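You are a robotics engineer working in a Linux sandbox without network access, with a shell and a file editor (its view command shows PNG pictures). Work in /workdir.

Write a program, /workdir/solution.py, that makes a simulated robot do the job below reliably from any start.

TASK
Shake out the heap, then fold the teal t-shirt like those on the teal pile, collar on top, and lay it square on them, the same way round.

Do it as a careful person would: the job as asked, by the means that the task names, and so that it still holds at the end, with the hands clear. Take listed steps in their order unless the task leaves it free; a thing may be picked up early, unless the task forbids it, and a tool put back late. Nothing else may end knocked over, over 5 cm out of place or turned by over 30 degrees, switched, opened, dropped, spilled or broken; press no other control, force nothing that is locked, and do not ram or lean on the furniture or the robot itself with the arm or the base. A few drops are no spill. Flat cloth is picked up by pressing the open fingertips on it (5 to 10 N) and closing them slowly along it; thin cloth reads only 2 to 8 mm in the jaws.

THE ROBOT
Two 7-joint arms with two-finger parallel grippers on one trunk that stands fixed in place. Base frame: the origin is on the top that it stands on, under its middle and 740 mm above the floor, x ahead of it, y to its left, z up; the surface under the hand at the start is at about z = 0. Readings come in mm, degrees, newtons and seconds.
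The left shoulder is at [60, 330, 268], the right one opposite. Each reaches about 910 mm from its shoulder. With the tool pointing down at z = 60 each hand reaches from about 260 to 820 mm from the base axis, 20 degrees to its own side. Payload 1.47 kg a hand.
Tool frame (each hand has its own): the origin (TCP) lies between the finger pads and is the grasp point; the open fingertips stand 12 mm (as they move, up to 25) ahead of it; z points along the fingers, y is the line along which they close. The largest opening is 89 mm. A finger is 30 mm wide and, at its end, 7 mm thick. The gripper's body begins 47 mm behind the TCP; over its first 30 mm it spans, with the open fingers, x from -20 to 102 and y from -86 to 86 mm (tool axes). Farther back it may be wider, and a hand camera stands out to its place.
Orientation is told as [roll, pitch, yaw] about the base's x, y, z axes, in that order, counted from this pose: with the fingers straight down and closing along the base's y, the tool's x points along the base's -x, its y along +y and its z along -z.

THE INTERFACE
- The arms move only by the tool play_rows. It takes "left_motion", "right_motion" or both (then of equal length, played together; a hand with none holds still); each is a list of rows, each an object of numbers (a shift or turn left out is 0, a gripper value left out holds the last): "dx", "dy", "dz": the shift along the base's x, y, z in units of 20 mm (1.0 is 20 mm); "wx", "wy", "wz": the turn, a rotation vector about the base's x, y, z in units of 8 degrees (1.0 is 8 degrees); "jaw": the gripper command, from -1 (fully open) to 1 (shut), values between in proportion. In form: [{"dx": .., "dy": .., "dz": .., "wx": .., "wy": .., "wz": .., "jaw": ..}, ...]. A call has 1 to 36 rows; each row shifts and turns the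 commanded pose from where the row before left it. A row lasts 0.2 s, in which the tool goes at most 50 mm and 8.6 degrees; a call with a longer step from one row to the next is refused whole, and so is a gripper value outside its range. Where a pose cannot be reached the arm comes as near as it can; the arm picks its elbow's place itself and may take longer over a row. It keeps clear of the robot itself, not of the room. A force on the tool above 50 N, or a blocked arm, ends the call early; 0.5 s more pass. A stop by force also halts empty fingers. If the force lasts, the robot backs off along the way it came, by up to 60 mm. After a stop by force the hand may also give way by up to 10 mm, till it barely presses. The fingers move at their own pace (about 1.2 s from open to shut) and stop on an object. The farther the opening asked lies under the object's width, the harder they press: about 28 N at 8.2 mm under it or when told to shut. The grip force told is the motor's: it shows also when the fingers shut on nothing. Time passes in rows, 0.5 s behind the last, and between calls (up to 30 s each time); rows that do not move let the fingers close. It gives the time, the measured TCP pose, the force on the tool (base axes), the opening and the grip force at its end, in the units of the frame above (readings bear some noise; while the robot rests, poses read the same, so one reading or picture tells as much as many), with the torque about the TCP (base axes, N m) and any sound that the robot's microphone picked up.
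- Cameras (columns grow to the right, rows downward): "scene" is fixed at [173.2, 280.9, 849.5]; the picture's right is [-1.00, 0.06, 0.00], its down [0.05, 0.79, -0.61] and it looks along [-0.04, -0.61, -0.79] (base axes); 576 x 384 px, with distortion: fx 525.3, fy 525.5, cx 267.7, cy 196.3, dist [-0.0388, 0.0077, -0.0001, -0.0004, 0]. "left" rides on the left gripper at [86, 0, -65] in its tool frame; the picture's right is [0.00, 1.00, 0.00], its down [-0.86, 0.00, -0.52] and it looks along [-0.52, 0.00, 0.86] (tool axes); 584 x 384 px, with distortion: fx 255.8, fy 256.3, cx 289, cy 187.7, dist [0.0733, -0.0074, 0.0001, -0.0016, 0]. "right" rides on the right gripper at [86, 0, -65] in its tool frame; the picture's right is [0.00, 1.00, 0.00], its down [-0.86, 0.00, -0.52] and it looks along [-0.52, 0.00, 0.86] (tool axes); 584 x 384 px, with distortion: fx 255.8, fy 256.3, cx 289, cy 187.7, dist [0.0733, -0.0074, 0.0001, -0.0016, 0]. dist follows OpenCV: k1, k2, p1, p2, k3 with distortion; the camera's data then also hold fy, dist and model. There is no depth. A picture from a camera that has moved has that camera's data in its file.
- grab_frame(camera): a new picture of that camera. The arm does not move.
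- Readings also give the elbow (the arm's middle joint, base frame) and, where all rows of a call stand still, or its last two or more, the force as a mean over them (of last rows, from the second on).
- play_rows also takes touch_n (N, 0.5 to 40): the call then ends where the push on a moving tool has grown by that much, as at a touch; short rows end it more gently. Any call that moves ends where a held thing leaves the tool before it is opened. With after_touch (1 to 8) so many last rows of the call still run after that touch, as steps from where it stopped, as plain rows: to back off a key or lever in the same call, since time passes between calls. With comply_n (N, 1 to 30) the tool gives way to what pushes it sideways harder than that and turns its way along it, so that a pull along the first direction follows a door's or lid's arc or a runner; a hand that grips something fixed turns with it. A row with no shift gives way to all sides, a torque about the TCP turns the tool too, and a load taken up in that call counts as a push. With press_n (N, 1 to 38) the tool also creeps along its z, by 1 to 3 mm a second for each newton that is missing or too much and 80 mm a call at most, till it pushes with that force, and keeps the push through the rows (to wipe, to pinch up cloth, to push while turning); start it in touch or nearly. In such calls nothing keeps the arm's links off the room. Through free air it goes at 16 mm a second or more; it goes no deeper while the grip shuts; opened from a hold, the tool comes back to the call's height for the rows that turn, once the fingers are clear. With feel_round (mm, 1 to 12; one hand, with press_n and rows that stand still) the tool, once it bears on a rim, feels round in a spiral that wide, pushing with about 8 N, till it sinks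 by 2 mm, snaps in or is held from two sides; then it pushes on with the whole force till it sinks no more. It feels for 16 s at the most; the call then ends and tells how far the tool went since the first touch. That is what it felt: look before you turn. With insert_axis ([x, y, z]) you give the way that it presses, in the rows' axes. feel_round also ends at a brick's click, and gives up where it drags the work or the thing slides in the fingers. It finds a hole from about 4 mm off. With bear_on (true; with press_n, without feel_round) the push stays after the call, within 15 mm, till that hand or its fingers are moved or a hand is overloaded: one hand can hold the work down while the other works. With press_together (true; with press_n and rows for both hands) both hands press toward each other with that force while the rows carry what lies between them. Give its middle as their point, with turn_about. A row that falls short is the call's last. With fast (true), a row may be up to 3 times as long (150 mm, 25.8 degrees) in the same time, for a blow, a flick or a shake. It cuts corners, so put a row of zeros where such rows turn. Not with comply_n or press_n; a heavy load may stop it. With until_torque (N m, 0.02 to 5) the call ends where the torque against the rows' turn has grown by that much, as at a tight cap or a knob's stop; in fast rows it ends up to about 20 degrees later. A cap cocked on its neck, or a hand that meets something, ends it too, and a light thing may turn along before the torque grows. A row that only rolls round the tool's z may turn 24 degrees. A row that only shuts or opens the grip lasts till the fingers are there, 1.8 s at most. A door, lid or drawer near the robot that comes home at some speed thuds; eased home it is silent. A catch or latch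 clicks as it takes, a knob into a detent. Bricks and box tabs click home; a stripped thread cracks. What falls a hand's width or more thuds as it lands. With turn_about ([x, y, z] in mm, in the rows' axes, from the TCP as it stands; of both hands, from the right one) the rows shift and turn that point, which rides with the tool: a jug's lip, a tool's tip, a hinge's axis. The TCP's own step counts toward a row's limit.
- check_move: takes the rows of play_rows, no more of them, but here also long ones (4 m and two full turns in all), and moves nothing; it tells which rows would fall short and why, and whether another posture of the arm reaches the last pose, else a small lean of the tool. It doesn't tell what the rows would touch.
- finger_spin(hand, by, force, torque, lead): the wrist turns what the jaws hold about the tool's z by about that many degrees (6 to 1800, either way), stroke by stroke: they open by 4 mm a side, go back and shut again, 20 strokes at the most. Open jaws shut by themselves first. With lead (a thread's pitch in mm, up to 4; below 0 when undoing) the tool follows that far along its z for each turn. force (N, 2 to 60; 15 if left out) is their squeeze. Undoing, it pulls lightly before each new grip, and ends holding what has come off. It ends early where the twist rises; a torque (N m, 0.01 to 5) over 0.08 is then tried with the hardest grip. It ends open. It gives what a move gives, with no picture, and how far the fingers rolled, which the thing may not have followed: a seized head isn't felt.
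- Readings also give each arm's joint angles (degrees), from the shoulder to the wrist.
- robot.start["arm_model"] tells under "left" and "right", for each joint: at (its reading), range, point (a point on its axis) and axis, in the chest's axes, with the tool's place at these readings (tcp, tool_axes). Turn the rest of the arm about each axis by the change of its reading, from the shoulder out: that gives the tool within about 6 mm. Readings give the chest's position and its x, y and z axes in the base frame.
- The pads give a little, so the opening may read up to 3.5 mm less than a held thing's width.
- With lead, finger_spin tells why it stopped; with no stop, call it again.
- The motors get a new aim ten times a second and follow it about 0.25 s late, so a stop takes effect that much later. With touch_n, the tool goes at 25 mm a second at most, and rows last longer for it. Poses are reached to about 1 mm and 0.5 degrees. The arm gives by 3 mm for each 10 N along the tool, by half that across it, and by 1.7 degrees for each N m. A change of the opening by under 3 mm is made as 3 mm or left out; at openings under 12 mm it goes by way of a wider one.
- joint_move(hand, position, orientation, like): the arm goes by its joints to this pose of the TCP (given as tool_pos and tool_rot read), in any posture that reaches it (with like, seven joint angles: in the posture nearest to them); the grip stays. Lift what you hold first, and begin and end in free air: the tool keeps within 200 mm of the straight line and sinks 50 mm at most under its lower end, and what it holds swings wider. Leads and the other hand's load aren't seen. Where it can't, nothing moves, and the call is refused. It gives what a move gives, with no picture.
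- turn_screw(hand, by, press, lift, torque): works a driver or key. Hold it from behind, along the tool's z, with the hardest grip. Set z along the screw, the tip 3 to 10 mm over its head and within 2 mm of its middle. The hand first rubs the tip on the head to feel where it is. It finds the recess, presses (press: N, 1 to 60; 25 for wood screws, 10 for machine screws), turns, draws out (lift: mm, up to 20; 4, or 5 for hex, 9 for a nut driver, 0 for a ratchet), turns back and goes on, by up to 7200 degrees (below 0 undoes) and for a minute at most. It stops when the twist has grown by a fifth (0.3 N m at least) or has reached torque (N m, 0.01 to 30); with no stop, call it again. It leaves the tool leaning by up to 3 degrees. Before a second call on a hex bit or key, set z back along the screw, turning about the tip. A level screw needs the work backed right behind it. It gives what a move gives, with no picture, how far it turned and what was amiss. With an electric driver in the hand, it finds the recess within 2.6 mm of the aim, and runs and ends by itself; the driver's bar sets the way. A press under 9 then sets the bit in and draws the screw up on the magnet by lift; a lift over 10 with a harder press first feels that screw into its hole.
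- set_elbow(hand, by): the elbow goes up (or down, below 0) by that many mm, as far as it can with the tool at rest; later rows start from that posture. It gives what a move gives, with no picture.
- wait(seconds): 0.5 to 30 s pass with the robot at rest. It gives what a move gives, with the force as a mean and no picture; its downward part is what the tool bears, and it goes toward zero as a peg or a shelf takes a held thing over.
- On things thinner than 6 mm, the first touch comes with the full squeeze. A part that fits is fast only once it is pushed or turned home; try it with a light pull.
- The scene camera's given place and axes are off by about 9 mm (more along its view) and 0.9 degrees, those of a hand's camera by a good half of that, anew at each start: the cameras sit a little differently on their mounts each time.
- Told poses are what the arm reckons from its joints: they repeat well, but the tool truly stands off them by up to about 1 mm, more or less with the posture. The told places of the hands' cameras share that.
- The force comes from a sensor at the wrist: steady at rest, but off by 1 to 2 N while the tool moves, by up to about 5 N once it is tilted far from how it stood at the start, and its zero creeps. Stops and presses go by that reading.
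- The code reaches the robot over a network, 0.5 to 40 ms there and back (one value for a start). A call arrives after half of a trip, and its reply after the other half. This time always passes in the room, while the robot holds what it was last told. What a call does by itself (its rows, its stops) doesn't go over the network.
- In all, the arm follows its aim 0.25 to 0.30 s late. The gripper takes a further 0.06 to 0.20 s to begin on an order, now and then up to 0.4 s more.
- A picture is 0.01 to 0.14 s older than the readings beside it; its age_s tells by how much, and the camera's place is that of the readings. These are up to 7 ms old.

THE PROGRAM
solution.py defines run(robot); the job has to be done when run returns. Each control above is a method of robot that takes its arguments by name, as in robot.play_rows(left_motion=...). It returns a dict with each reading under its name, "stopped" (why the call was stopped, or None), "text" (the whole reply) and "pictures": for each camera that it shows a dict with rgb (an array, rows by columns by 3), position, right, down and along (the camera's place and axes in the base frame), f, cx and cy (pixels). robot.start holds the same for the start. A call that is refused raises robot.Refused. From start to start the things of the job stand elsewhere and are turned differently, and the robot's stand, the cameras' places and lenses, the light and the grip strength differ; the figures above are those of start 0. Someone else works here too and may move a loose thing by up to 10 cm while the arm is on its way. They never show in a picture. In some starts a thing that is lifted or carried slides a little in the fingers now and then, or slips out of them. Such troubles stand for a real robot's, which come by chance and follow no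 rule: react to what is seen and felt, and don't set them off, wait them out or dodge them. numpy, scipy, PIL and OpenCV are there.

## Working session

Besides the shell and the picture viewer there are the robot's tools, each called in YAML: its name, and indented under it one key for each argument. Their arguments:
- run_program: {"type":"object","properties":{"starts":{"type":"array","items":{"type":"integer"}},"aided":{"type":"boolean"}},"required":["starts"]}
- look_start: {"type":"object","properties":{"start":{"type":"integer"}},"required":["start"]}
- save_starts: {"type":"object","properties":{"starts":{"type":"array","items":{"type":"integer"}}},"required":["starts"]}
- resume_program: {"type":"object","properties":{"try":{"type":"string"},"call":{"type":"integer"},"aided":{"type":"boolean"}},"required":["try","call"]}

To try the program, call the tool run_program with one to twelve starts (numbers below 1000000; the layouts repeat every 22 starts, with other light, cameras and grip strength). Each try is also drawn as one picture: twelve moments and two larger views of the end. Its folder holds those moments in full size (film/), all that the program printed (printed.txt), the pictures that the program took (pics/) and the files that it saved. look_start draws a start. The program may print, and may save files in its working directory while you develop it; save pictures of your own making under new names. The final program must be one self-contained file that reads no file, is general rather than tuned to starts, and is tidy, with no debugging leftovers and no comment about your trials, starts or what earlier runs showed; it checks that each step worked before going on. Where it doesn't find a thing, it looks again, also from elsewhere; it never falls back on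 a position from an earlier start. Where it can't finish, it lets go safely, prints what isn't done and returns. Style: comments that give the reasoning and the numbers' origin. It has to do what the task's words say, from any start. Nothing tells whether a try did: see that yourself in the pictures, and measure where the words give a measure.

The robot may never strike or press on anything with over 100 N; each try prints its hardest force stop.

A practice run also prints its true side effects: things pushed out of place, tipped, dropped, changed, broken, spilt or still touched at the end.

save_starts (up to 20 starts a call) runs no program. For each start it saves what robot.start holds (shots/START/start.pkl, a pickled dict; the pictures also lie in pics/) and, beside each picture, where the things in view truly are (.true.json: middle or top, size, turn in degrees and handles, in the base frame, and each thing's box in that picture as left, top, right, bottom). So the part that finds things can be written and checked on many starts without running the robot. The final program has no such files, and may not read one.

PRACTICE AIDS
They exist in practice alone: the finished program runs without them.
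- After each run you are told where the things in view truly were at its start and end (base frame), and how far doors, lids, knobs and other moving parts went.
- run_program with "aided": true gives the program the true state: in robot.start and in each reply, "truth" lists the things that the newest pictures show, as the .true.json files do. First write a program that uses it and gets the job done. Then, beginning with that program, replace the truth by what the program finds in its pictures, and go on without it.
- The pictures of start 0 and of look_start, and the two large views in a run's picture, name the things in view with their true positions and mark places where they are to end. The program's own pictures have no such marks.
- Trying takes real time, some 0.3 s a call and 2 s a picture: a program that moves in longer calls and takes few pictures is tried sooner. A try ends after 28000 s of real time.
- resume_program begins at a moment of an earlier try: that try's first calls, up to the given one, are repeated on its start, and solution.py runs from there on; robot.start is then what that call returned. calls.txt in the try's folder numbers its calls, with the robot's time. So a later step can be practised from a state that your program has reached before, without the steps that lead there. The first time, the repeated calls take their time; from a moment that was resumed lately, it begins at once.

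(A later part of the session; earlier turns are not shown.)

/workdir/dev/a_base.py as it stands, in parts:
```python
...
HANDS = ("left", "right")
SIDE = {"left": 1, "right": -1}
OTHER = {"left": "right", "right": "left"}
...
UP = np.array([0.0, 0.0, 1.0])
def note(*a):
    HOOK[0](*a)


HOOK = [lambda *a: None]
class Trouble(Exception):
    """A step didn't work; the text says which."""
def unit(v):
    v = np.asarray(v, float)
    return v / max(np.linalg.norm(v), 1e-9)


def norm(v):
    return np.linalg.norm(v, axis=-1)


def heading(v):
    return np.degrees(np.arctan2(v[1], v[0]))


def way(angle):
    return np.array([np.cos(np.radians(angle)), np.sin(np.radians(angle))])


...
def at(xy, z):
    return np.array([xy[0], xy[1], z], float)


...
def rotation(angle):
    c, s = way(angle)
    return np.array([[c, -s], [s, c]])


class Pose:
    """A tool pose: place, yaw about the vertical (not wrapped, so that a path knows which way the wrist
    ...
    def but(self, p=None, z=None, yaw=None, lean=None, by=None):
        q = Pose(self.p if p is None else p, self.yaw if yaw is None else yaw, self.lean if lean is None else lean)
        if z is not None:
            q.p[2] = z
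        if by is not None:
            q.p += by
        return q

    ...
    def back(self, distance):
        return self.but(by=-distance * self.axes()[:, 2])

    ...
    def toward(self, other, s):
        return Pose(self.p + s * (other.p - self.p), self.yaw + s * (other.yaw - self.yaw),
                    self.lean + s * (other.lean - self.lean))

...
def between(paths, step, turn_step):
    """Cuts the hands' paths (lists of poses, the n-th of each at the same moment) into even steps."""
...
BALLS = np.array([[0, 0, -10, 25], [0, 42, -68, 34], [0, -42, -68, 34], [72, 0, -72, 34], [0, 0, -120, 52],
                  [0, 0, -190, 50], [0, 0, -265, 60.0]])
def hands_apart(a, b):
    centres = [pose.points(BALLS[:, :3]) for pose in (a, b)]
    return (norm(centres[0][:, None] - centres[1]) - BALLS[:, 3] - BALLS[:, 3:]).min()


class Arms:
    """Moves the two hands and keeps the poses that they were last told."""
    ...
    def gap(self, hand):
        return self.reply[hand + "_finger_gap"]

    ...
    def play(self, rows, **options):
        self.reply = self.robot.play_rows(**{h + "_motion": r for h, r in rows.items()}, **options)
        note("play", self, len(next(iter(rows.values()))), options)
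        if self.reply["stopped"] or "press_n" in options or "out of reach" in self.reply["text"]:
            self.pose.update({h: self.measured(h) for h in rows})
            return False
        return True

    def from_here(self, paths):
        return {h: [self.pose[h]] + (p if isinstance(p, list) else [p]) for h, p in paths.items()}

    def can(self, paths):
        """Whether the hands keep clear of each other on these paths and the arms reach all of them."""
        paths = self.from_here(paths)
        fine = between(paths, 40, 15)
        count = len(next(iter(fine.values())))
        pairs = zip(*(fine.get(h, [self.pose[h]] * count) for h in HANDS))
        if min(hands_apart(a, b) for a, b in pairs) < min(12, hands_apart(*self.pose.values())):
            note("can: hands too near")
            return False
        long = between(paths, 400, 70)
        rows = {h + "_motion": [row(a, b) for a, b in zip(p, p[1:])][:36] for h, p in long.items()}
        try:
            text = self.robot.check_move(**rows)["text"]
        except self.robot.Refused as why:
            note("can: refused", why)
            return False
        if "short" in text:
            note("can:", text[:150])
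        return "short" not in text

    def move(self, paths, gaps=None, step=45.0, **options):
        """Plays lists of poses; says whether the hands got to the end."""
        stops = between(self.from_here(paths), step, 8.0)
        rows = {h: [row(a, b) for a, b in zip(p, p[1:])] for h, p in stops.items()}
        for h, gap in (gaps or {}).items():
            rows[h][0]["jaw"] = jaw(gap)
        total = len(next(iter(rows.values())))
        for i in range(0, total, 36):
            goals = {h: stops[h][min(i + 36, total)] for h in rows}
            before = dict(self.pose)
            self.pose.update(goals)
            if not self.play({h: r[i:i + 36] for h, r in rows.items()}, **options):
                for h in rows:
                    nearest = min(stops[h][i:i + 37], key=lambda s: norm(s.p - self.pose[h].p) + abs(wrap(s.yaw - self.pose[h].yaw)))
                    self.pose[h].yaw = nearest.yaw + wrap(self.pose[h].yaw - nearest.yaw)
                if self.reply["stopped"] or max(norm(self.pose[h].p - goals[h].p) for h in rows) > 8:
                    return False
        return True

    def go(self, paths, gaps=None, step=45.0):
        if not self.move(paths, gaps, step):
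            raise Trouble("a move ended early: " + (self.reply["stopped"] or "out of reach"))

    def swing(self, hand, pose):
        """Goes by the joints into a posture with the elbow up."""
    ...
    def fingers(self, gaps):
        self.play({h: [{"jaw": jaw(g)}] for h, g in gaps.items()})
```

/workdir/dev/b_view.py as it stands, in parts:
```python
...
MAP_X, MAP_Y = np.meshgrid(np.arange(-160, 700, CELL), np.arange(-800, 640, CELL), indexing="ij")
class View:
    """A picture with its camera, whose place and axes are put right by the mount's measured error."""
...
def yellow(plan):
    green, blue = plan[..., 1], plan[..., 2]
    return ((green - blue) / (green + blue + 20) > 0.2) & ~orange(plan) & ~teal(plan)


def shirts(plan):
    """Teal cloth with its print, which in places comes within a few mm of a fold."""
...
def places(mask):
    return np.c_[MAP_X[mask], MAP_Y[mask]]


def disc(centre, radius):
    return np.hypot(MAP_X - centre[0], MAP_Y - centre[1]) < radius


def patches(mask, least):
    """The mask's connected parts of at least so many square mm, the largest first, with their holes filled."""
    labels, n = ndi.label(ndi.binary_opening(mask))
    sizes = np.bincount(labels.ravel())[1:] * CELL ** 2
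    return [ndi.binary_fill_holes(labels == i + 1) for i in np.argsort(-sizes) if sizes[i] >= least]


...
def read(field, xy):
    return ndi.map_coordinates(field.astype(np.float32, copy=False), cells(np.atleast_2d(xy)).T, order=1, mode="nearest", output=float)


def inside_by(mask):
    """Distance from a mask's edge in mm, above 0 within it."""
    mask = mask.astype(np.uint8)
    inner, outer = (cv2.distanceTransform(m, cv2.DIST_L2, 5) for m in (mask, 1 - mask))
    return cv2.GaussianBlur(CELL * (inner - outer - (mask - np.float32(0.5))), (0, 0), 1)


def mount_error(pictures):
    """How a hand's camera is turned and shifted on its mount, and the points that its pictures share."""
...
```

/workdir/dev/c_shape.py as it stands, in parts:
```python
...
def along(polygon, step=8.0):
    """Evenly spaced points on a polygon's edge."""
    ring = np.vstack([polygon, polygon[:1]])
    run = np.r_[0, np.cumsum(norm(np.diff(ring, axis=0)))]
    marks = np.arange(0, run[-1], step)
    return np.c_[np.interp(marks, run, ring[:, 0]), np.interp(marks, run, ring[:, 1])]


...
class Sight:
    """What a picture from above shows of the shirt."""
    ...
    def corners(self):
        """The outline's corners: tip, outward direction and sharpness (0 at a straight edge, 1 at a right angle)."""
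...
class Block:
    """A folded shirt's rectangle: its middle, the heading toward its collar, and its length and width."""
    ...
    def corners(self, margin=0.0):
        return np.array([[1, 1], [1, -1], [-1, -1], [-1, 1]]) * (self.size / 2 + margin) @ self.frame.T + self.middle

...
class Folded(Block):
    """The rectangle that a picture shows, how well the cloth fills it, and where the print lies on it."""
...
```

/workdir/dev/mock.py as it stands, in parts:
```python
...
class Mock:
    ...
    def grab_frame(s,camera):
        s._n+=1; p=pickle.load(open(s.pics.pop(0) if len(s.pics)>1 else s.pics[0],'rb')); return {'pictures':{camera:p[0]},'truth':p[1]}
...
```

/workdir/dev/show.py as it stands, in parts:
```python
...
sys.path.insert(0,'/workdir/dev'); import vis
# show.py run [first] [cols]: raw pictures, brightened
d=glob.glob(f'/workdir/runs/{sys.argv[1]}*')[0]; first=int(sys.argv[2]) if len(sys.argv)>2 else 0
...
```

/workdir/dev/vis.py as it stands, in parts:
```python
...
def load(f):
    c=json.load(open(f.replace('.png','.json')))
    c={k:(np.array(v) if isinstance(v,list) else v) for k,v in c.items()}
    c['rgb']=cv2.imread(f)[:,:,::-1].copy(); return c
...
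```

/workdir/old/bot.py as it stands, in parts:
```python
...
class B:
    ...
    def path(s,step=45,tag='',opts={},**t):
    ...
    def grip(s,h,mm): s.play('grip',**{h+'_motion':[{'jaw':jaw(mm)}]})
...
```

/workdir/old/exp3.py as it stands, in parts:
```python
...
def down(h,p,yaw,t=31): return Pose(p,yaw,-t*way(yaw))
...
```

View /workdir/pics/a.png

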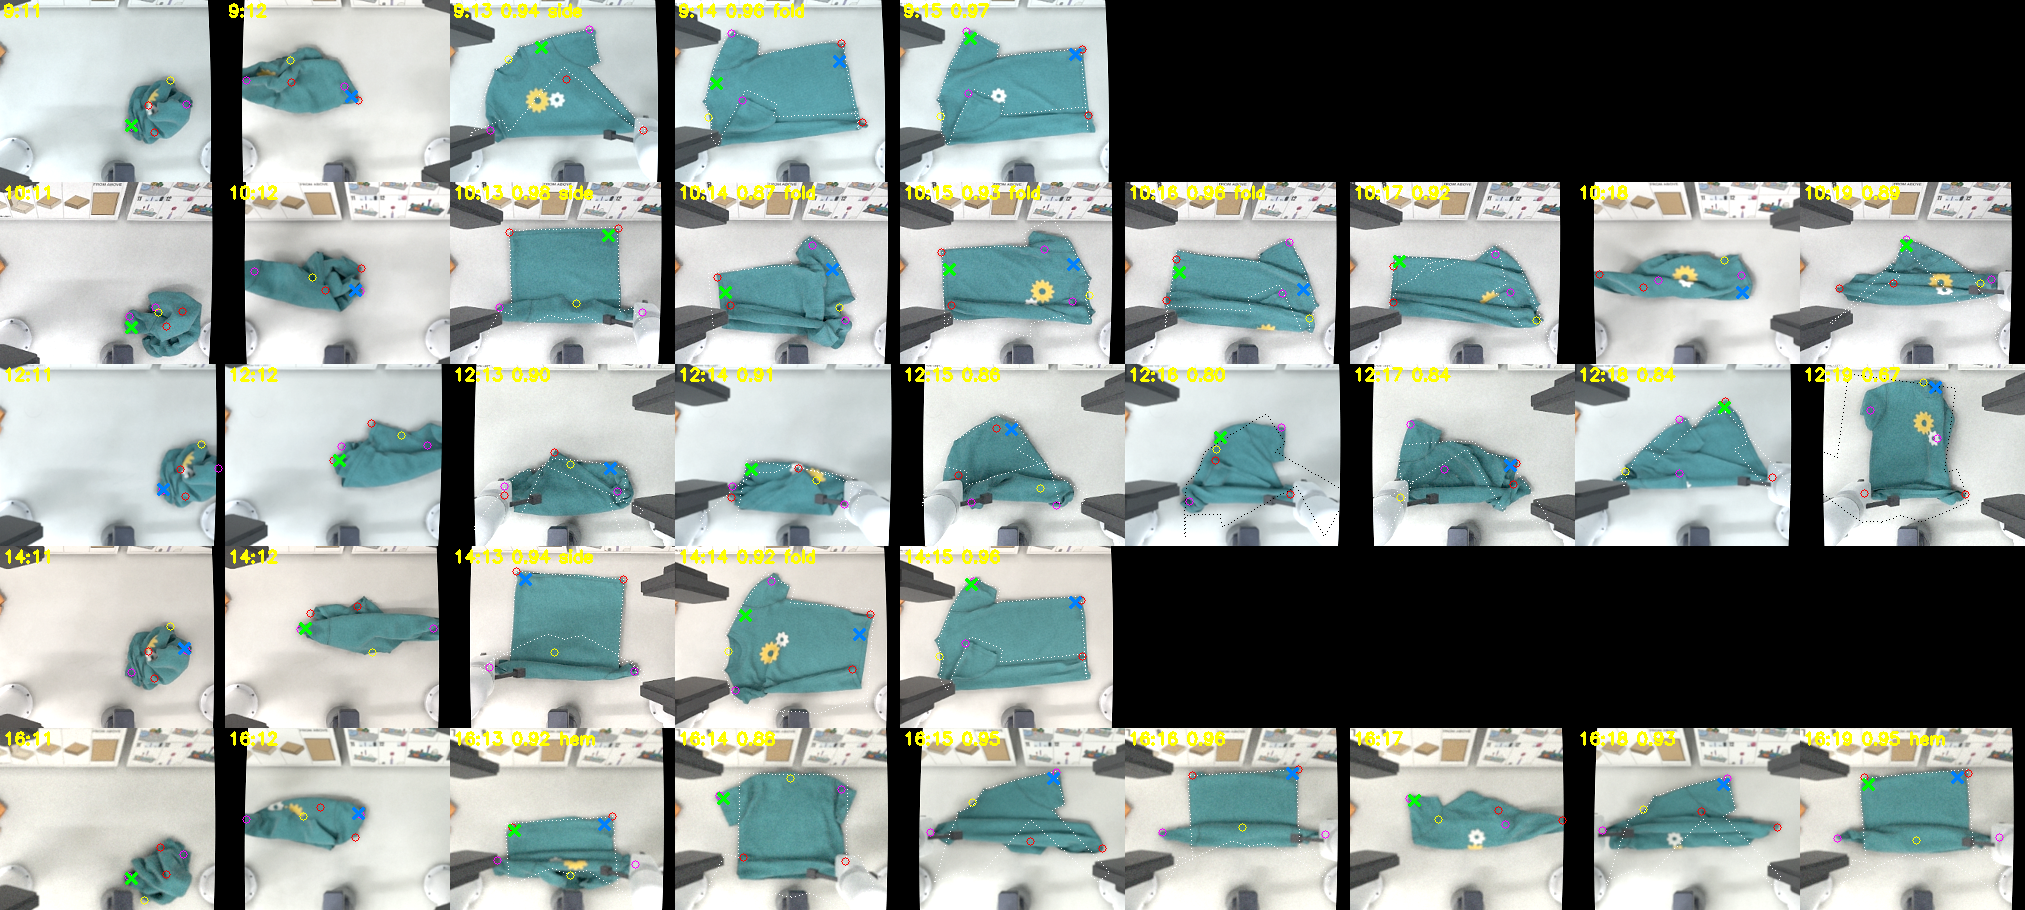

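```bash
cd /workdir; grep -H "^look 1[2-9]" runs/013_start{9,14,10,7,16,5}/log.txt | sed 's/\[\[.*neck//' | awk '{printf "%s | ", $0; if(NR%3==0) print ""}' | sed 's/runs.013_//g; s/.log.txt:look//g'; python - <<'E'
import pickle
p=pickle.load(open('/workdir/runs/013_start14/v014.pkl','rb'))
for t in p[1]: print(t)
E
```

```text
start9 12 c42  [368.0, 162.0, 2.0] 0.3 | start9 13 c55  [371.0, 183.0, 2.0] 0.64 | start9 14 c68  [185.0, 264.0, 3.0] 0.76 | 
start9 15 c81  [186.0, 241.0, 2.0] 0.73 | start9 16 c89  [190.0, 235.0, 2.0] 0.48 | start9 17 c97  [187.0, 201.0, 2.0] 0.25 | 
start9 18 c103  [297.0, -284.0, 2.0] 0.23 | start9 19 c104  [297.0, -284.0, 2.0] 0.23 | start14 12 c42  [220.0, -101.0, 2.0] 0.28 | 
start14 13 c55  [219.0, 37.0, 2.0] 0.65 | start14 14 c68  [222.0, 198.0, 2.0] 0.72 | start14 15 c81  [208.0, 244.0, 4.0] 0.74 | 
start14 16 c89  [211.0, 242.0, 4.0] 0.47 | start14 17 c98  [211.0, 242.0, 4.0] 0.47 | start14 18 c105  [211.0, 242.0, 4.0] 0.47 | 
start10 12 c42  [254.0, 89.0, 45.0] 0.27 | start10 13 c55  [172.0, -35.0, 8.0] 0.6 | start10 14 c68  [160.0, -157.0, 4.0] 0.54 | 
start10 15 c81  [197.0, -235.0, 2.0] 0.61 | start10 16 c94  [124.0, -221.0, 2.0] 0.58 | start10 17 c107  [118.0, -227.0, 2.0] 0.51 | 
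start10 18 c118  [308.0, -107.0, 2.0] 0.3 | start10 19 c131  [234.0, -207.0, 1.0] 0.35 | start7 12 c42  [300.0, 100.0, 41.0] 0.28 | 
start7 13 c55  [61.0, -11.0, 2.0] 0.59 | start7 14 c71  [506.0, 2.0, 3.0] 0.78 | start7 15 c84  [205.0, 245.0, 3.0] 0.65 | 
start7 16 c95  [282.0, 38.0, 6.0] 0.31 | start7 17 c108  [200.0, 202.0, 1.0] 0.41 | start7 18 c121  [138.0, 178.0, 3.0] 0.67 | 
start7 19 c134  [175.0, 249.0, 8.0] 0.75 | start16 12 c48  [277.0, 118.0, 28.0] 0.26 | start16 13 c61  [88.0, -17.0, 8.0] 0.43 | 
start16 14 c77  [398.0, -1.0, 2.0] 0.67 | start16 15 c90  [323.0, 138.0, 2.0] 0.47 | start16 16 c103  [241.0, -6.0, 6.0] 0.51 | 
start16 17 c117  [266.0, 88.0, 2.0] 0.36 | start16 18 c130  [299.0, 152.0, 2.0] 0.42 | start16 19 c143  [201.0, -4.0, 6.0] 0.51 | 
start5 12 c42  [276.0, 104.0, 45.0] 0.28 | start5 13 c55  [105.0, -9.0, 2.0] 0.25 | start5 14 c68  [157.0, 77.0, 1.0] 0.25 | 
start5 15 c82  [316.0, -105.0, 14.0] 0.37 | start5 16 c95  [418.0, -131.0, 10.0] 0.68 | start5 17 c108  [289.0, 11.0, 7.0] 0.66 | 
start5 18 c121  [224.0, 135.0, 2.0] 0.68 | start5 19 c132  [292.0, 172.0, 2.0] 0.31 | {'name': 'teal t-shirt', 'centre': [225.0, 7.0, 8.0], 'corners': [[108.0, -222.0, 4.0], [341.0, -257.0, 7.0], [451.0, 95.0, 9.0], [96.0, 188.0, 26.0]], 'top_z': 49.0, 'own_corners': [[165.0, -197.0, 6.0], [341.0, -257.0, 7.0], [445.0, 61.0, 1.0], [98.0, 177.0, 28.0]], 'lies_open': 0.72, 'neck': [222.0, 198.0, 2.0]}
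{'name': 'folded teal t-shirt', 'centre': [243.0, -501.0, 31.0], 'size': [215.0, 244.0, 21.0], 'yaw': -97.0, 'tilt': 0, 'foot_top_z': [21.0, 41.0]}
{'name': 'folded teal t-shirt', 'centre': [252.0, -504.0, 10.0], 'size': [215.0, 244.0, 21.0], 'yaw': -100.0, 'tilt': 0, 'foot_top_z': [-2.0, 22.0]}
{'name': 'winder leaflet', 'centre': [635.0, -243.0, 133.0], 'size': [420.0, 193.0, 265.0], 'yaw': -90.0, 'tilt': 0, 'foot_top_z': [0.0, 265.0]}
```

```bash
cat /tmp/sp.py; cd /workdir; grep -n "can:\|^look\|# pinch\|# corners\|# hold" runs/013_start16/log.txt | cut -c1-170 | uniq -c -f1 | head -70; cat dev/vis.py | head -50
```

```text
import sys,pickle,re; sys.path.insert(0,'/workdir/dev')
import vis, a_base
from c_shape import *
np.set_printoptions(suppress=True,precision=1,linewidth=170,legacy='1.25')
M=Matcher(); ims=[];lab=[]
U=88
for st,n,kind in [(9,14,'s'),(9,15,'f'),(14,14,'s'),(14,15,'f'),(7,15,'s'),(7,18,'s'),(7,19,'f'),(10,14,'s'),(10,15,'f'),(10,16,'f'),(10,17,'f'),(5,18,'s'),(7,14,'h'),(16,14,'h'),(12,19,'h')]:
    d=f'/workdir/runs/013_start{st}'
    c,t,m=pickle.load(open(f'{d}/v{n:03d}.pkl','rb')); V=View(c,m); c=dict(c,position=V.at,right=V.axes[0],down=V.axes[1],along=V.axes[2])
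    import pickletools
    class Un(pickle.Unpickler):
        def find_class(s,mod,name): return super().find_class(mod,name)
    S=pickle.load(open(f'{d}/s{n:03d}.pkl','rb')); mk,kn,_,l=pickle.load(open(f'{d}/l{n:03d}.pkl','rb'))
    un=lambda b:np.unpackbits(b)[:MAP_X.size].reshape(MAP_X.shape)>0
    sight=Sight(un(mk),un(kn),np.zeros((0,2)))
    q=[x for x in t if x['name']=='teal t-shirt'][0]; collar_left=q['neck'][1]>0
    pts={'s':[np.array([130,70.]),np.array([150,446.])],'f':[np.array([112,50.]),np.array([112,446.])],'h':[np.array([150,446.]),np.array([-150,446.])]}[kind]
    if kind!='h' and not collar_left: pts=pts[::-1]
    e=fold_through(*pts); lie=M.fit(sight,*S['line'].values(),e)
    X=(40,560);Y=(-320,320);s=1.3
    im=vis.ortho(c,5,X,Y,s,False); im=np.clip(255*(im/max(60,np.percentile(im,85)*1.1))**.7,0,255).astype(np.uint8)
    P=lambda p:(int((Y[1]-p[1])/s),int((X[1]-p[0])/s))
    for p in lie.place(EDGE): cv2.circle(im,P(p),0,(255,255,255),-1)
    side=max((1,-1),key=lambda k:lie.beyond([k*U,240])[0,0]); ag=[]
    a_base.HOOK[0]=lambda tag,*a: ag.append(round(a[3],2))
    for uv in ([side*U,35],[side*U,448]) if kind!='h' else ([130,70],[-130,70]):
        sp=lie.spot(sight,np.array(uv,float))
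        if sp:
            cv2.circle(im,P(sp.xy),5,(0,255,0) if sp.sure else (0,0,255),2)
            if uv[1]==35:
                tip=sight.peak(sp.xy-31*sp.outward-35*sp.down,-sp.down)
                if tip is not None: cv2.circle(im,P(tip),3,(255,0,255),-1); cv2.drawMarker(im,P(tip+31*sp.outward+33*sp.down),(255,0,255),0,12,1)
    ims.append(im); lab.append(f'{st}:{n} {lie.match:.2f} {ag}'); print(st,n,np.round(e),lie.numbers)
vis.sheet(ims,4,'/workdir/pics/a.png',labels=lab)
      1 7:look 1 c3 [[177, -145, 2], [90, -162, 20], [86, -40, 1], [156, -218, 1]] neck [9.0, -93.0, 3.0] 0.17
      1 11:look 2 c5 [[177, -145, 2], [90, -162, 20], [86, -40, 1], [156, -218, 1]] neck [9.0, -93.0, 3.0] 0.17
      1 15:look 3 c7 [[177, -145, 2], [90, -162, 20], [86, -40, 1], [156, -218, 1]] neck [9.0, -93.0, 3.0] 0.17
      1 19:look 4 c9 [[177, -145, 2], [90, -162, 20], [86, -40, 1], [156, -218, 1]] neck [9.0, -93.0, 3.0] 0.17
      1 26:look 5 c12 [[177, -145, 2], [90, -162, 20], [86, -40, 1], [156, -218, 1]] neck [9.0, -93.0, 3.0] 0.17
      1 30:look 6 c14 [[177, -145, 2], [90, -162, 20], [86, -40, 1], [156, -218, 1]] neck [9.0, -93.0, 3.0] 0.17
      1 34:look 7 c16 [[177, -145, 2], [90, -162, 20], [86, -40, 1], [156, -218, 1]] neck [9.0, -93.0, 3.0] 0.17
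      1 38:look 8 c18 [[177, -145, 2], [90, -162, 20], [86, -40, 1], [156, -218, 1]] neck [9.0, -93.0, 3.0] 0.17
      1 46:look 9 c21 [[177, -145, 2], [90, -162, 20], [86, -40, 1], [156, -218, 1]] neck [9.0, -93.0, 3.0] 0.17
      1 51:look 10 c23 [[177, -145, 2], [90, -162, 20], [86, -40, 1], [156, -218, 1]] neck [9.0, -93.0, 3.0] 0.17
      1 71:look 11 c31 [[177, -145, 2], [90, -162, 20], [86, -40, 1], [156, -218, 1]] neck [9.0, -93.0, 3.0] 0.17
      2 73:# can: left hand would fall short: row 3 (row 3: the arm would meet the robot's body; short by 33.0 mm and 0.0 degrees; another posture of the arm reaches th
      1 75:# can: left hand would fall short: row 3 (row 3: the arm would meet the robot's body; short by 30.0 mm and 0.0 degrees; another posture of the arm reaches th
      1 76:# can: left hand would fall short: row 3, 4 (row 3: the arm would meet the robot's body; short by 49.0 mm and 0.0 degrees; another posture of the arm reaches
      1 77:# can: left hand would fall short: row 2, 3, 4 (row 2: the arm would meet the other arm; short by 60.0 mm and 7.0 degrees; another posture of the arm reaches
      1 78:# can: left hand would fall short: row 3 (row 3: the arm would meet the robot's body; short by 27.0 mm and 0.0 degrees; another posture of the arm reaches th
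      1 79:# pinch {'left': <[ 80. -51.  31.] 112 [-0.  0.]>}
      1 101:look 12 c48 [[211, -46, 2], [305, 65, 20], [267, 302, 98], [282, -64, 1]] neck [277.0, 118.0, 28.0] 0.26
      1 103:# corners [([298.0, -74.0], 0.84), ([220.0, -46.0], 0.48), ([320.0, -32.0], 0.31), ([194.0, -2.0], 0.27), ([176.0, 34.0], 0.64), ([326.0, 180.0], 0.58), ([302.0, 244.
      1 104:# pinch {'right': <[288. -57.  31.] -61 [ 0. -0.]>}
      1 133:look 13 c61 [[276, -150, 7], [243, 170, 2], [136, 218, 5], [123, -225, 22]] neck [88.0, -17.0, 8.0] 0.43
      1 149:# pinch {'left': <[232. 164.  31.] 94 [-0.  0.]>, 'right': <[ 250. -124.   31.] -86 [ 0. -0.]>}
      1 156:# hold hem [array([150., 446.]), array([-150.,  446.])]
      2 169:# can: hands too near
      1 181:look 14 c77 [[133, -175, 26], [145, 152, 7], [345, 229, 1], [363, -162, 15]] neck [398.0, -1.0, 2.0] 0.67
      1 191:# corners [([340.0, 234.0], 0.85), ([406.0, 120.0], 0.25), ([418.0, 28.0], 0.2), ([418.0, -2.0], 0.22), ([414.0, -74.0], 0.21), ([356.0, -204.0], 0.88), ([400.0, -134
      1 192:# pinch {'left': <[334. 215.  31.] 74 [0. 0.]>}
      1 221:look 15 c90 [[173, -278, 17], [196, -48, 1], [227, 272, 35], [417, -132, 7]] neck [323.0, 138.0, 2.0] 0.47
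      1 226:# corners [([414.0, -134.0], 0.87), ([318.0, -150.0], 0.68), ([362.0, 102.0], 0.59), ([288.0, 182.0], 0.52)]
      1 227:# pinch {'right': <[ 398. -122.   31.] -38 [ 0. -0.]>}
      1 256:look 16 c103 [[428, -184, 2], [408, 153, 5], [226, 249, 16], [219, -272, 31]] neck [241.0, -6.0, 6.0] 0.51
      1 272:# pinch {'right': <[ 415. -165.   31.] -10 [ 0. -0.]>}
      1 294:look 17 c117 [[264, -311, 99], [296, -105, 3], [335, 181, 11], [251, -126, 1]] neck [266.0, 88.0, 2.0] 0.36
      1 296:# corners [([342.0, 178.0], 0.98), ([194.0, 162.0], 0.7), ([338.0, 94.0], 0.64), ([178.0, 4.0], 0.48), ([356.0, -6.0], 0.57), ([184.0, -62.0], 0.45), ([208.0, -200.0]
      1 297:# pinch {'left': <[327. 165.  31.] 39 [0. 0.]>}
      1 326:look 18 c130 [[242, -278, 2], [294, -36, 17], [232, 281, 35], [399, -117, 10]] neck [299.0, 152.0, 2.0] 0.42
      1 331:# corners [([396.0, -118.0], 0.82), ([304.0, -138.0], 0.59), ([268.0, -192.0], 0.47), ([340.0, 116.0], 0.62)]
      1 332:# pinch {'right': <[ 380. -106.   31.] -36 [ 0. -0.]>}
      1 361:look 19 c143 [[413, -168, 2], [402, 165, 11], [206, 250, 15], [209, -267, 39]] neck [201.0, -4.0, 6.0] 0.51
      1 377:# pinch {'left': <[378. 152.  31.] 95 [-0.  0.]>, 'right': <[ 403. -135.   35.] -105 [ 6. 21.]>}
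      1 384:# hold hem [array([150., 446.]), array([-150.,  446.])]
      3 397:# can: hands too near
      1 416:look 20 c162 [[175, -181, 11], [155, 148, 7], [308, 221, 4], [372, -195, 17]] neck [396.0, 5.0, 4.0] 0.63
      1 435:look 21 c169 [[175, -181, 11], [156, 147, 6], [296, 218, 14], [372, -196, 17]] neck [398.0, 5.0, 2.0] 0.63
import numpy as np, cv2, json, glob, os
def load(f):
    c=json.load(open(f.replace('.png','.json')))
    c={k:(np.array(v) if isinstance(v,list) else v) for k,v in c.items()}
    c['rgb']=cv2.imread(f)[:,:,::-1].copy(); return c
def project(c,P):
    d=np.asarray(P,float)-c['position']
    z=d@c['along']; x=d@c['right']/z; y=d@c['down']/z
    k1,k2,p1,p2,k3=c['dist']; r2=x*x+y*y; g=1+k1*r2+k2*r2*r2+k3*r2**3
    u=(x*g+2*p1*x*y+p2*(r2+2*x*x))*c['f']+c['cx']; v=(y*g+p1*(r2+2*y*y)+2*p2*x*y)*c['fy']+c['cy']
    bad=(z<=0)|(r2>3.2)
    return np.stack([np.where(bad,-1e4,u),np.where(bad,-1e4,v)],-1)
def ortho(c,z=0,x=(-200,700),y=(-800,550),s=1.5,grid=True):
    xs=np.arange(x[1],x[0],-s); ys=np.arange(y[1],y[0],-s)
    X,Y=np.meshgrid(xs,ys,indexing='ij')
    uv=project(c,np.stack([X,Y,np.full_like(X,z)],-1)).astype(np.float32)
    im=cv2.remap(c['rgb'][:,:,::-1].copy(),uv[...,0],uv[...,1],cv2.INTER_CUBIC)
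    if grid:
        for gx in range(-200,801,100):
            r=int((x[1]-gx)/s)
            if 0<=r<im.shape[0]: im[r,::4]=(0,0,255); cv2.putText(im,str(gx),(0,r),0,.4,(0,0,255))
        for gy in range(-900,701,100):
            r=int((y[1]-gy)/s)
            if 0<=r<im.shape[1]: im[::4,r]=(0,0,255); cv2.putText(im,str(gy),(r,12),0,.4,(0,0,255))
    return im
def sheet(ims,cols,out,w=None,labels=None):
    if w: ims=[cv2.resize(i,(w,int(i.shape[0]*w/i.shape[1])),interpolation=cv2.INTER_AREA if w<i.shape[1] else cv2.INTER_CUBIC) for i in ims]
    H=max(i.shape[0] for i in ims);W=max(i.shape[1] for i in ims)
    rows=(len(ims)+cols-1)//cols
    S=np.zeros((rows*H,cols*W,3),np.uint8)
    for k,i in enumerate(ims):
        if i.ndim==2: i=cv2.cvtColor(i,cv2.COLOR_GRAY2BGR)
        r,c=divmod(k,cols); S[r*H:r*H+i.shape[0],c*W:c*W+i.shape[1]]=i
        if labels: cv2.putText(S,labels[k],(c*W+3,r*H+16),0,.55,(0,255,255),2)
    cv2.imwrite(out,S)
if __name__=='__main__':
    import sys
    run=glob.glob(f'/workdir/runs/{sys.argv[1]}*')[0]
    lo=int(sys.argv[2]) if len(sys.argv)>2 else 1; hi=int(sys.argv[3]) if len(sys.argv)>3 else 9999
    cols=int(sys.argv[4]) if len(sys.argv)>4 else 3
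    fs=[f for f in sorted(glob.glob(run+'/pics/*.png')) if lo<=int(os.path.basename(f).split('_')[0])<=hi]
    sheet([cv2.imread(f) for f in fs],cols,'/workdir/pics/a.png',w=min(584,1600//cols),labels=[os.path.basename(f)[:-4] for f in fs])
    print(len(fs))
```

```bash
cd /workdir/dev; python - <<'E'
import re
s=open('a_base.py').read()
s=s.replace('''        paths = self.from_here(paths)
        fine = between(paths, 40, 15)
''','''        paths = self.from_here(paths)
        if any(abs(self.wound(h, pose)) > 170 for h, path in paths.items() for pose in path[1:]):
            note("can: wrist")
            return None
        fine = between(paths, 40, 15)
''')
s=s.replace('''            note("can: hands too near")
            return False''','''            note("can: hands too near")
            return None''')
s=s.replace('''    def can(self, paths):
        """Whether the hands keep clear of each other on these paths and the arms reach all of them."""''','''    def wound(self, hand, pose):
        """About how far the last joint stands from the middle of its range at a pose."""
        return pose.yaw - heading(pose.p[:2] - self.foot[hand]) - 180 * SIDE[hand]

    def can(self, paths):
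        """Whether the arms reach all of these paths; None where the wrists or the hands' nearness rule them out."""''')
s=s.replace("            before = dict(self.pose)\n","")
open('a_base.py','w').write(s)
E
cat > d_cell.py <<'E'
from c_shape import *

PILE_SIZE, PILE_GEAR, PILE_TOP = np.array([222.0, 197.0]), np.array([-45.0, 19.0]), 41.0


def looking_down(p, yaw):
    """The hand's camera looks 31 degrees off the fingers, so this lean sets it straight down."""
    return Pose(p, yaw, -31 * way(yaw))


def ready(hand):
    return Pose([300, 270 * SIDE[hand], 290], 90 * SIDE[hand])


def overhead(hand):
    return looking_down([280, 170 * SIDE[hand], 530], 90 * SIDE[hand])


def approach(pose):
    return [pose.back(130), pose]


def gears(plan):
    """The middles of the yellow gears that show on teal cloth."""
    return [places(gear).mean(0) for gear in patches(yellow(plan) & shirts(plan), 1500)]


class Grip:
    """Where to pinch, along which heading the jaws shut, by how many degrees that may be off, from what opening,
    and how high the cloth's bed lies."""

    def __init__(self, xy, across, play, opening=56.0, level=0.0):
        self.xy, self.across, self.play, self.opening, self.level = np.array(xy, float), across, play, opening, level


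class Cell:
    """The work place, and the looks and grips that all steps use."""

    def __init__(self, robot):
        self.robot, self.arms = robot, Arms(robot)
        self.mount = {h: np.zeros(6) for h in HANDS}
        self.far, self.pile = None, None
        self.held = []

    def picture(self, hand):
        reply = self.robot.grab_frame(camera=hand)
        note("look", reply["pictures"][hand], reply.get("truth"), self.mount[hand])
        return reply["pictures"][hand]

    def look(self, hand):
        return View(self.picture(hand), self.mount[hand])

    def survey(self):
        arms, points = self.arms, []
        arms.swing("right", ready("right").but(by=[0, -100, 100]))
        for hand in HANDS:
            s, pictures = SIDE[hand], [self.robot.start["pictures"][hand]]
            arms.swing(hand, looking_down([380, 160 * s, 420], 30 * s))
            pictures.append(self.picture(hand))
            for pose in (Pose([330, 20 * s, 380], 90 * s, (20, -31 * s)), overhead(hand), looking_down([380, 100 * s, 420], 150 * s)):
                arms.go({hand: pose})
                pictures.append(self.picture(hand))
            self.mount[hand], shared = mount_error(pictures)
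            points.append(shared)
            arms.go({hand: ready(hand).but(by=[0, 60 * s, 60])})
        x, _, z = np.vstack(points).T
        feet = (x - 0.57 * z)[(z > 15) & (z < 270) & (x > 380)]
        self.far = np.median(feet)
        note("survey", self.mount["left"], self.mount["right"], self.far, len(feet))

    def pile_view(self, shift=(0, 0)):
        above = np.array([260.0, -520.0]) if self.pile is None else np.clip(self.pile.middle, [200, -540], [320, -440])
        goal = looking_down(at(above + shift + [0, 40], 380), -270)
        on_the_way = [looking_down([330, -400, 390], -190)] if self.arms.pose["right"].yaw > -170 else []
        self.arms.go({"right": on_the_way + [goal]})
        return self.look("right")

    def find_pile(self):
        for shift in ((0, 0), (70, 80), (0, 120)):
            plan = self.pile_view(shift).plan(PILE_TOP - 3)
            cloth = shirts(plan)
            field = inside_by(cloth)
            guesses = [Block(gear - rotation(angle) @ PILE_GEAR, angle, PILE_SIZE)
                       for gear in gears(plan) if gear[1] < -200 for angle in range(-180, 180, 3)]
            scores = [np.mean(np.exp(-(read(field, along(guess.corners())) / 14) ** 2)) for guess in guesses]
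            if scores and max(scores) > 0.4:
                guess = guesses[np.argmax(scores)]
                mask = patches(cloth & guess.mask(22), 0)[0]
                self.pile = Folded(mask, places(yellow(plan) & mask), guess.heading)
                note("pile", self.pile, max(scores))
                return
        raise Trouble("the pile isn't seen")

    def sight(self, hand, level, unsure=None):
        """The shirt as a hand sees it from where it is."""
        view = self.look(hand)
        plan = view.plan(level)
        known = (MAP_X < self.far + 12) & ~self.pile.mask(14) & (plan.sum(2) > 0)
        shown = known.copy()
        other = self.arms.pose[OTHER[hand]]
        for centre, radius in zip(other.points(BALLS[:, :3]), BALLS[:, 3]):
            if centre[2] < view.at[2] - 100:
                scale = view.at[2] / (view.at[2] - centre[2])
                known &= ~disc(view.at + scale * (centre - view.at), 1.25 * scale * radius)
        found = patches(shirts(plan * shown[..., None]), 6000)
        if not found:
            return None
        print_ = places(yellow(plan) & ndi.binary_erosion(found[0], iterations=3))
        return Sight(found[0], known if unsure is None else known & ~unsure, print_)

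    def roomy(self, pose, opening):
        """Whether the gripper's body clears the table and the leaflets."""
        wide = 44 + opening / 2
        x, _, z = pose.points([[-20, wide, -47], [-20, -wide, -47], [20, wide, -47], [20, -wide, -47], [102, 30, -47],
                               [102, -30, -47], [15, opening / 2 + 8, 22], [-15, opening / 2 + 8, 22],
                               [15, -opening / 2 - 8, 22], [-15, -opening / 2 - 8, 22]]).T
        return z[:6].min() > 14 and (x - 0.57 * np.maximum(z, 0)).max() < self.far - 5

    def pinch_poses(self, hand, grip, yaw_wanted):
        """The tool poses for a grip with their costs, the most natural first."""
        foot, found = self.arms.foot[hand], []
        reach = norm(grip.xy - foot)
        for half, off, tilt in itertools.product(range(-4, 5), np.unique(grip.play * np.linspace(-1, 1, 5)),
                                                 (0, 12, -12, 22, -22, 32, -32)):
            yaw, lean = grip.across - 90 + 180 * half + off, np.radians(abs(tilt))
            pose = Pose(at(grip.xy, 10 + 21 * np.cos(lean) + 15 * np.sin(lean)), yaw, tilt * way(yaw))
            if abs(self.arms.wound(hand, pose)) > 158:
                continue
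            wrist = norm(pose.back(269).p[:2] - foot)
            if 185 < wrist < 720 and wrist > min(reach - 30, 330) and self.roomy(pose, grip.opening):
                cost = abs(yaw - yaw_wanted) / 70 + abs(off) / 20 + abs(tilt) / 14 + max(0, 225 - wrist) / 15
                found.append((cost, pose.but(by=grip.level * UP)))
        return sorted(found, key=lambda option: option[0])

    def plan_pinch(self, grips, yaws, then):
        """Poses for the grips from which the paths that then(poses) gives can be gone, or None."""
        options = [self.pinch_poses(h, g, yaws[h])[:24] for h, g in grips.items()]
        patience = 100
        for choice in sorted(itertools.product(*options), key=lambda c: sum(cost for cost, _ in c)):
            poses = dict(self.arms.pose, **{h: pose for h, (_, pose) in zip(grips, choice)})
            if hands_apart(*poses.values()) < 15:
                continue
            after = then(poses)
            verdict = self.arms.can({h: (approach(poses[h]) if h in grips else [poses[h]] * 2) + after[h] for h in after})
            if verdict:
                return {h: poses[h] for h in grips}
            patience -= 1 if verdict is None else 12
            if patience <= 0:
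                break
        note("no plan", [(h, g.xy, round(g.across), len(o)) for (h, g), o in zip(grips.items(), options)])
        return None

    def pinch(self, poses, grips):
        note("pinch", poses)
        self.arms.go({h: approach(p) for h, p in poses.items()}, {h: grips[h].opening for h in poses})
        self.arms.play({h: [{}, {}, {"jaw": 1}, {}] for h in poses}, press_n=5)
        self.held += list(poses)
        self.check_grips()

    def check_grips(self):
        empty = [h for h in self.held if self.arms.gap(h) < 1.2]
        if empty:
            raise Trouble(f"the {empty[0]} hand holds no cloth")

    def let_go(self, hands, opening=48.0):
        self.arms.fingers({h: max(opening, self.arms.gap(h)) for h in hands})
        self.held = [h for h in self.held if h not in hands]

    def withdraw(self, goals):
        """Takes empty hands up and out of the work to these poses."""
        arms = self.arms
        if all(norm(arms.pose[h].p - goal.p) < 5 for h, goal in goals.items()):
            return
        for out in (90, 40):
            paths = {h: [arms.pose[h].back(out if arms.pose[h].p[2] < 200 else 0),
                         arms.pose[h].toward(goal, 0.5).but(z=max(220, arms.pose[h].p[2])), goal] for h, goal in goals.items()}
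            if arms.can(paths) and arms.move(paths):
                return
        for h in sorted(goals, key=lambda h: norm(arms.pose[h].p[:2] - arms.foot[h])):
            outward = at(unit(arms.pose[h].p[:2] - arms.foot[h]), 0)
            for step in (120 * UP, 90 * outward + 90 * UP, 90 * outward + 30 * UP, 40 * UP):
                if arms.pose[h].p[2] < 130 and arms.can({h: arms.pose[h].but(by=step)}):
                    arms.move({h: arms.pose[h].but(by=step)})
            if not arms.swing(h, ready(h)):
                raise Trouble(f"the {h} arm can't get clear")
        arms.go(goals)
E
cat > /tmp/pl.py <<'E'
import sys,glob,pickle; sys.path.insert(0,'/workdir/dev')
import a_base
from d_cell import *
np.set_printoptions(suppress=True,precision=1,linewidth=170,legacy='1.25')
a_base.HOOK[0]=lambda t,*a: print(t,*a,end=' ')
for d in sorted(glob.glob('/workdir/runs/01[023]_start*')):
    try: c,t,m=pickle.load(open(d+'/v009.pkl','rb'))
    except Exception as e: continue
    C=Cell.__new__(Cell); C.pile=None; C.pile_view=lambda s: View(c,m)
    try: C.find_pile()
    except Trouble as e: print(e,end=' ')
    print(d[-11:],[(q['centre'][:2],q['yaw']+90) for q in t or [] if q['name'].startswith('folded') and q['centre'][2]>20])
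E
python /tmp/pl.py
```

```text
pile <[  90. -527.] 6.0 [228. 197.]> fill 0.99 out 5 gear [-49.4  19.8] 0.8864251165163224 /013_start0 [([84.0, -526.0], 6.0)]
pile <[ 112. -551.] -28.5 [226. 203.]> fill 0.99 out 5 gear [-48.6  15.4] 0.8952023070406676 013_start10 [([109.0, -548.0], -26.0)]
pile <[ 216. -572.] 7.0 [224. 201.]> fill 0.99 out 4 gear [-45.8  17.4] 0.9215866687300803 013_start12 [([214.0, -569.0], 9.0)]
pile <[ 241. -502.] -8.5 [223. 198.]> fill 0.99 out 5 gear [-44.9  18.6] 0.9315023509385472 013_start14 [([243.0, -501.0], -7.0)]
pile <[ 137. -535.] 5.0 [225. 197.]> fill 0.98 out 4 gear [-47.9  19.2] 0.9013101044586863 013_start16 [([131.0, -534.0], 5.0)]
pile <[  94. -528.] 0.0 [227. 198.]> fill 0.99 out 5 gear [-49.7  17.3] 0.8840491587274275 /013_start2 [([90.0, -528.0], 2.0)]
pile <[ 175. -565.] 22.5 [224. 198.]> fill 0.99 out 5 gear [-47.  18.] 0.9181965083122895 /013_start3 [([172.0, -565.0], 24.0)]
pile <[ 278. -423.] 23.0 [218. 196.]> fill 0.99 out 5 gear [-42.7  19.3] 0.8938833756426334 /013_start5 [([280.0, -420.0], 24.0)]
pile <[ 284. -367.] 3.0 [218. 196.]> fill 0.98 out 4 gear [-43.7  18.7] 0.8943257344845702 /013_start7 [([284.0, -364.0], 5.0)]
pile <[ 265. -508.] -9.5 [221. 197.]> fill 0.99 out 5 gear [-44.4  17.9] 0.9282596373558424 /013_start9 [([266.0, -506.0], -8.0)]
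```

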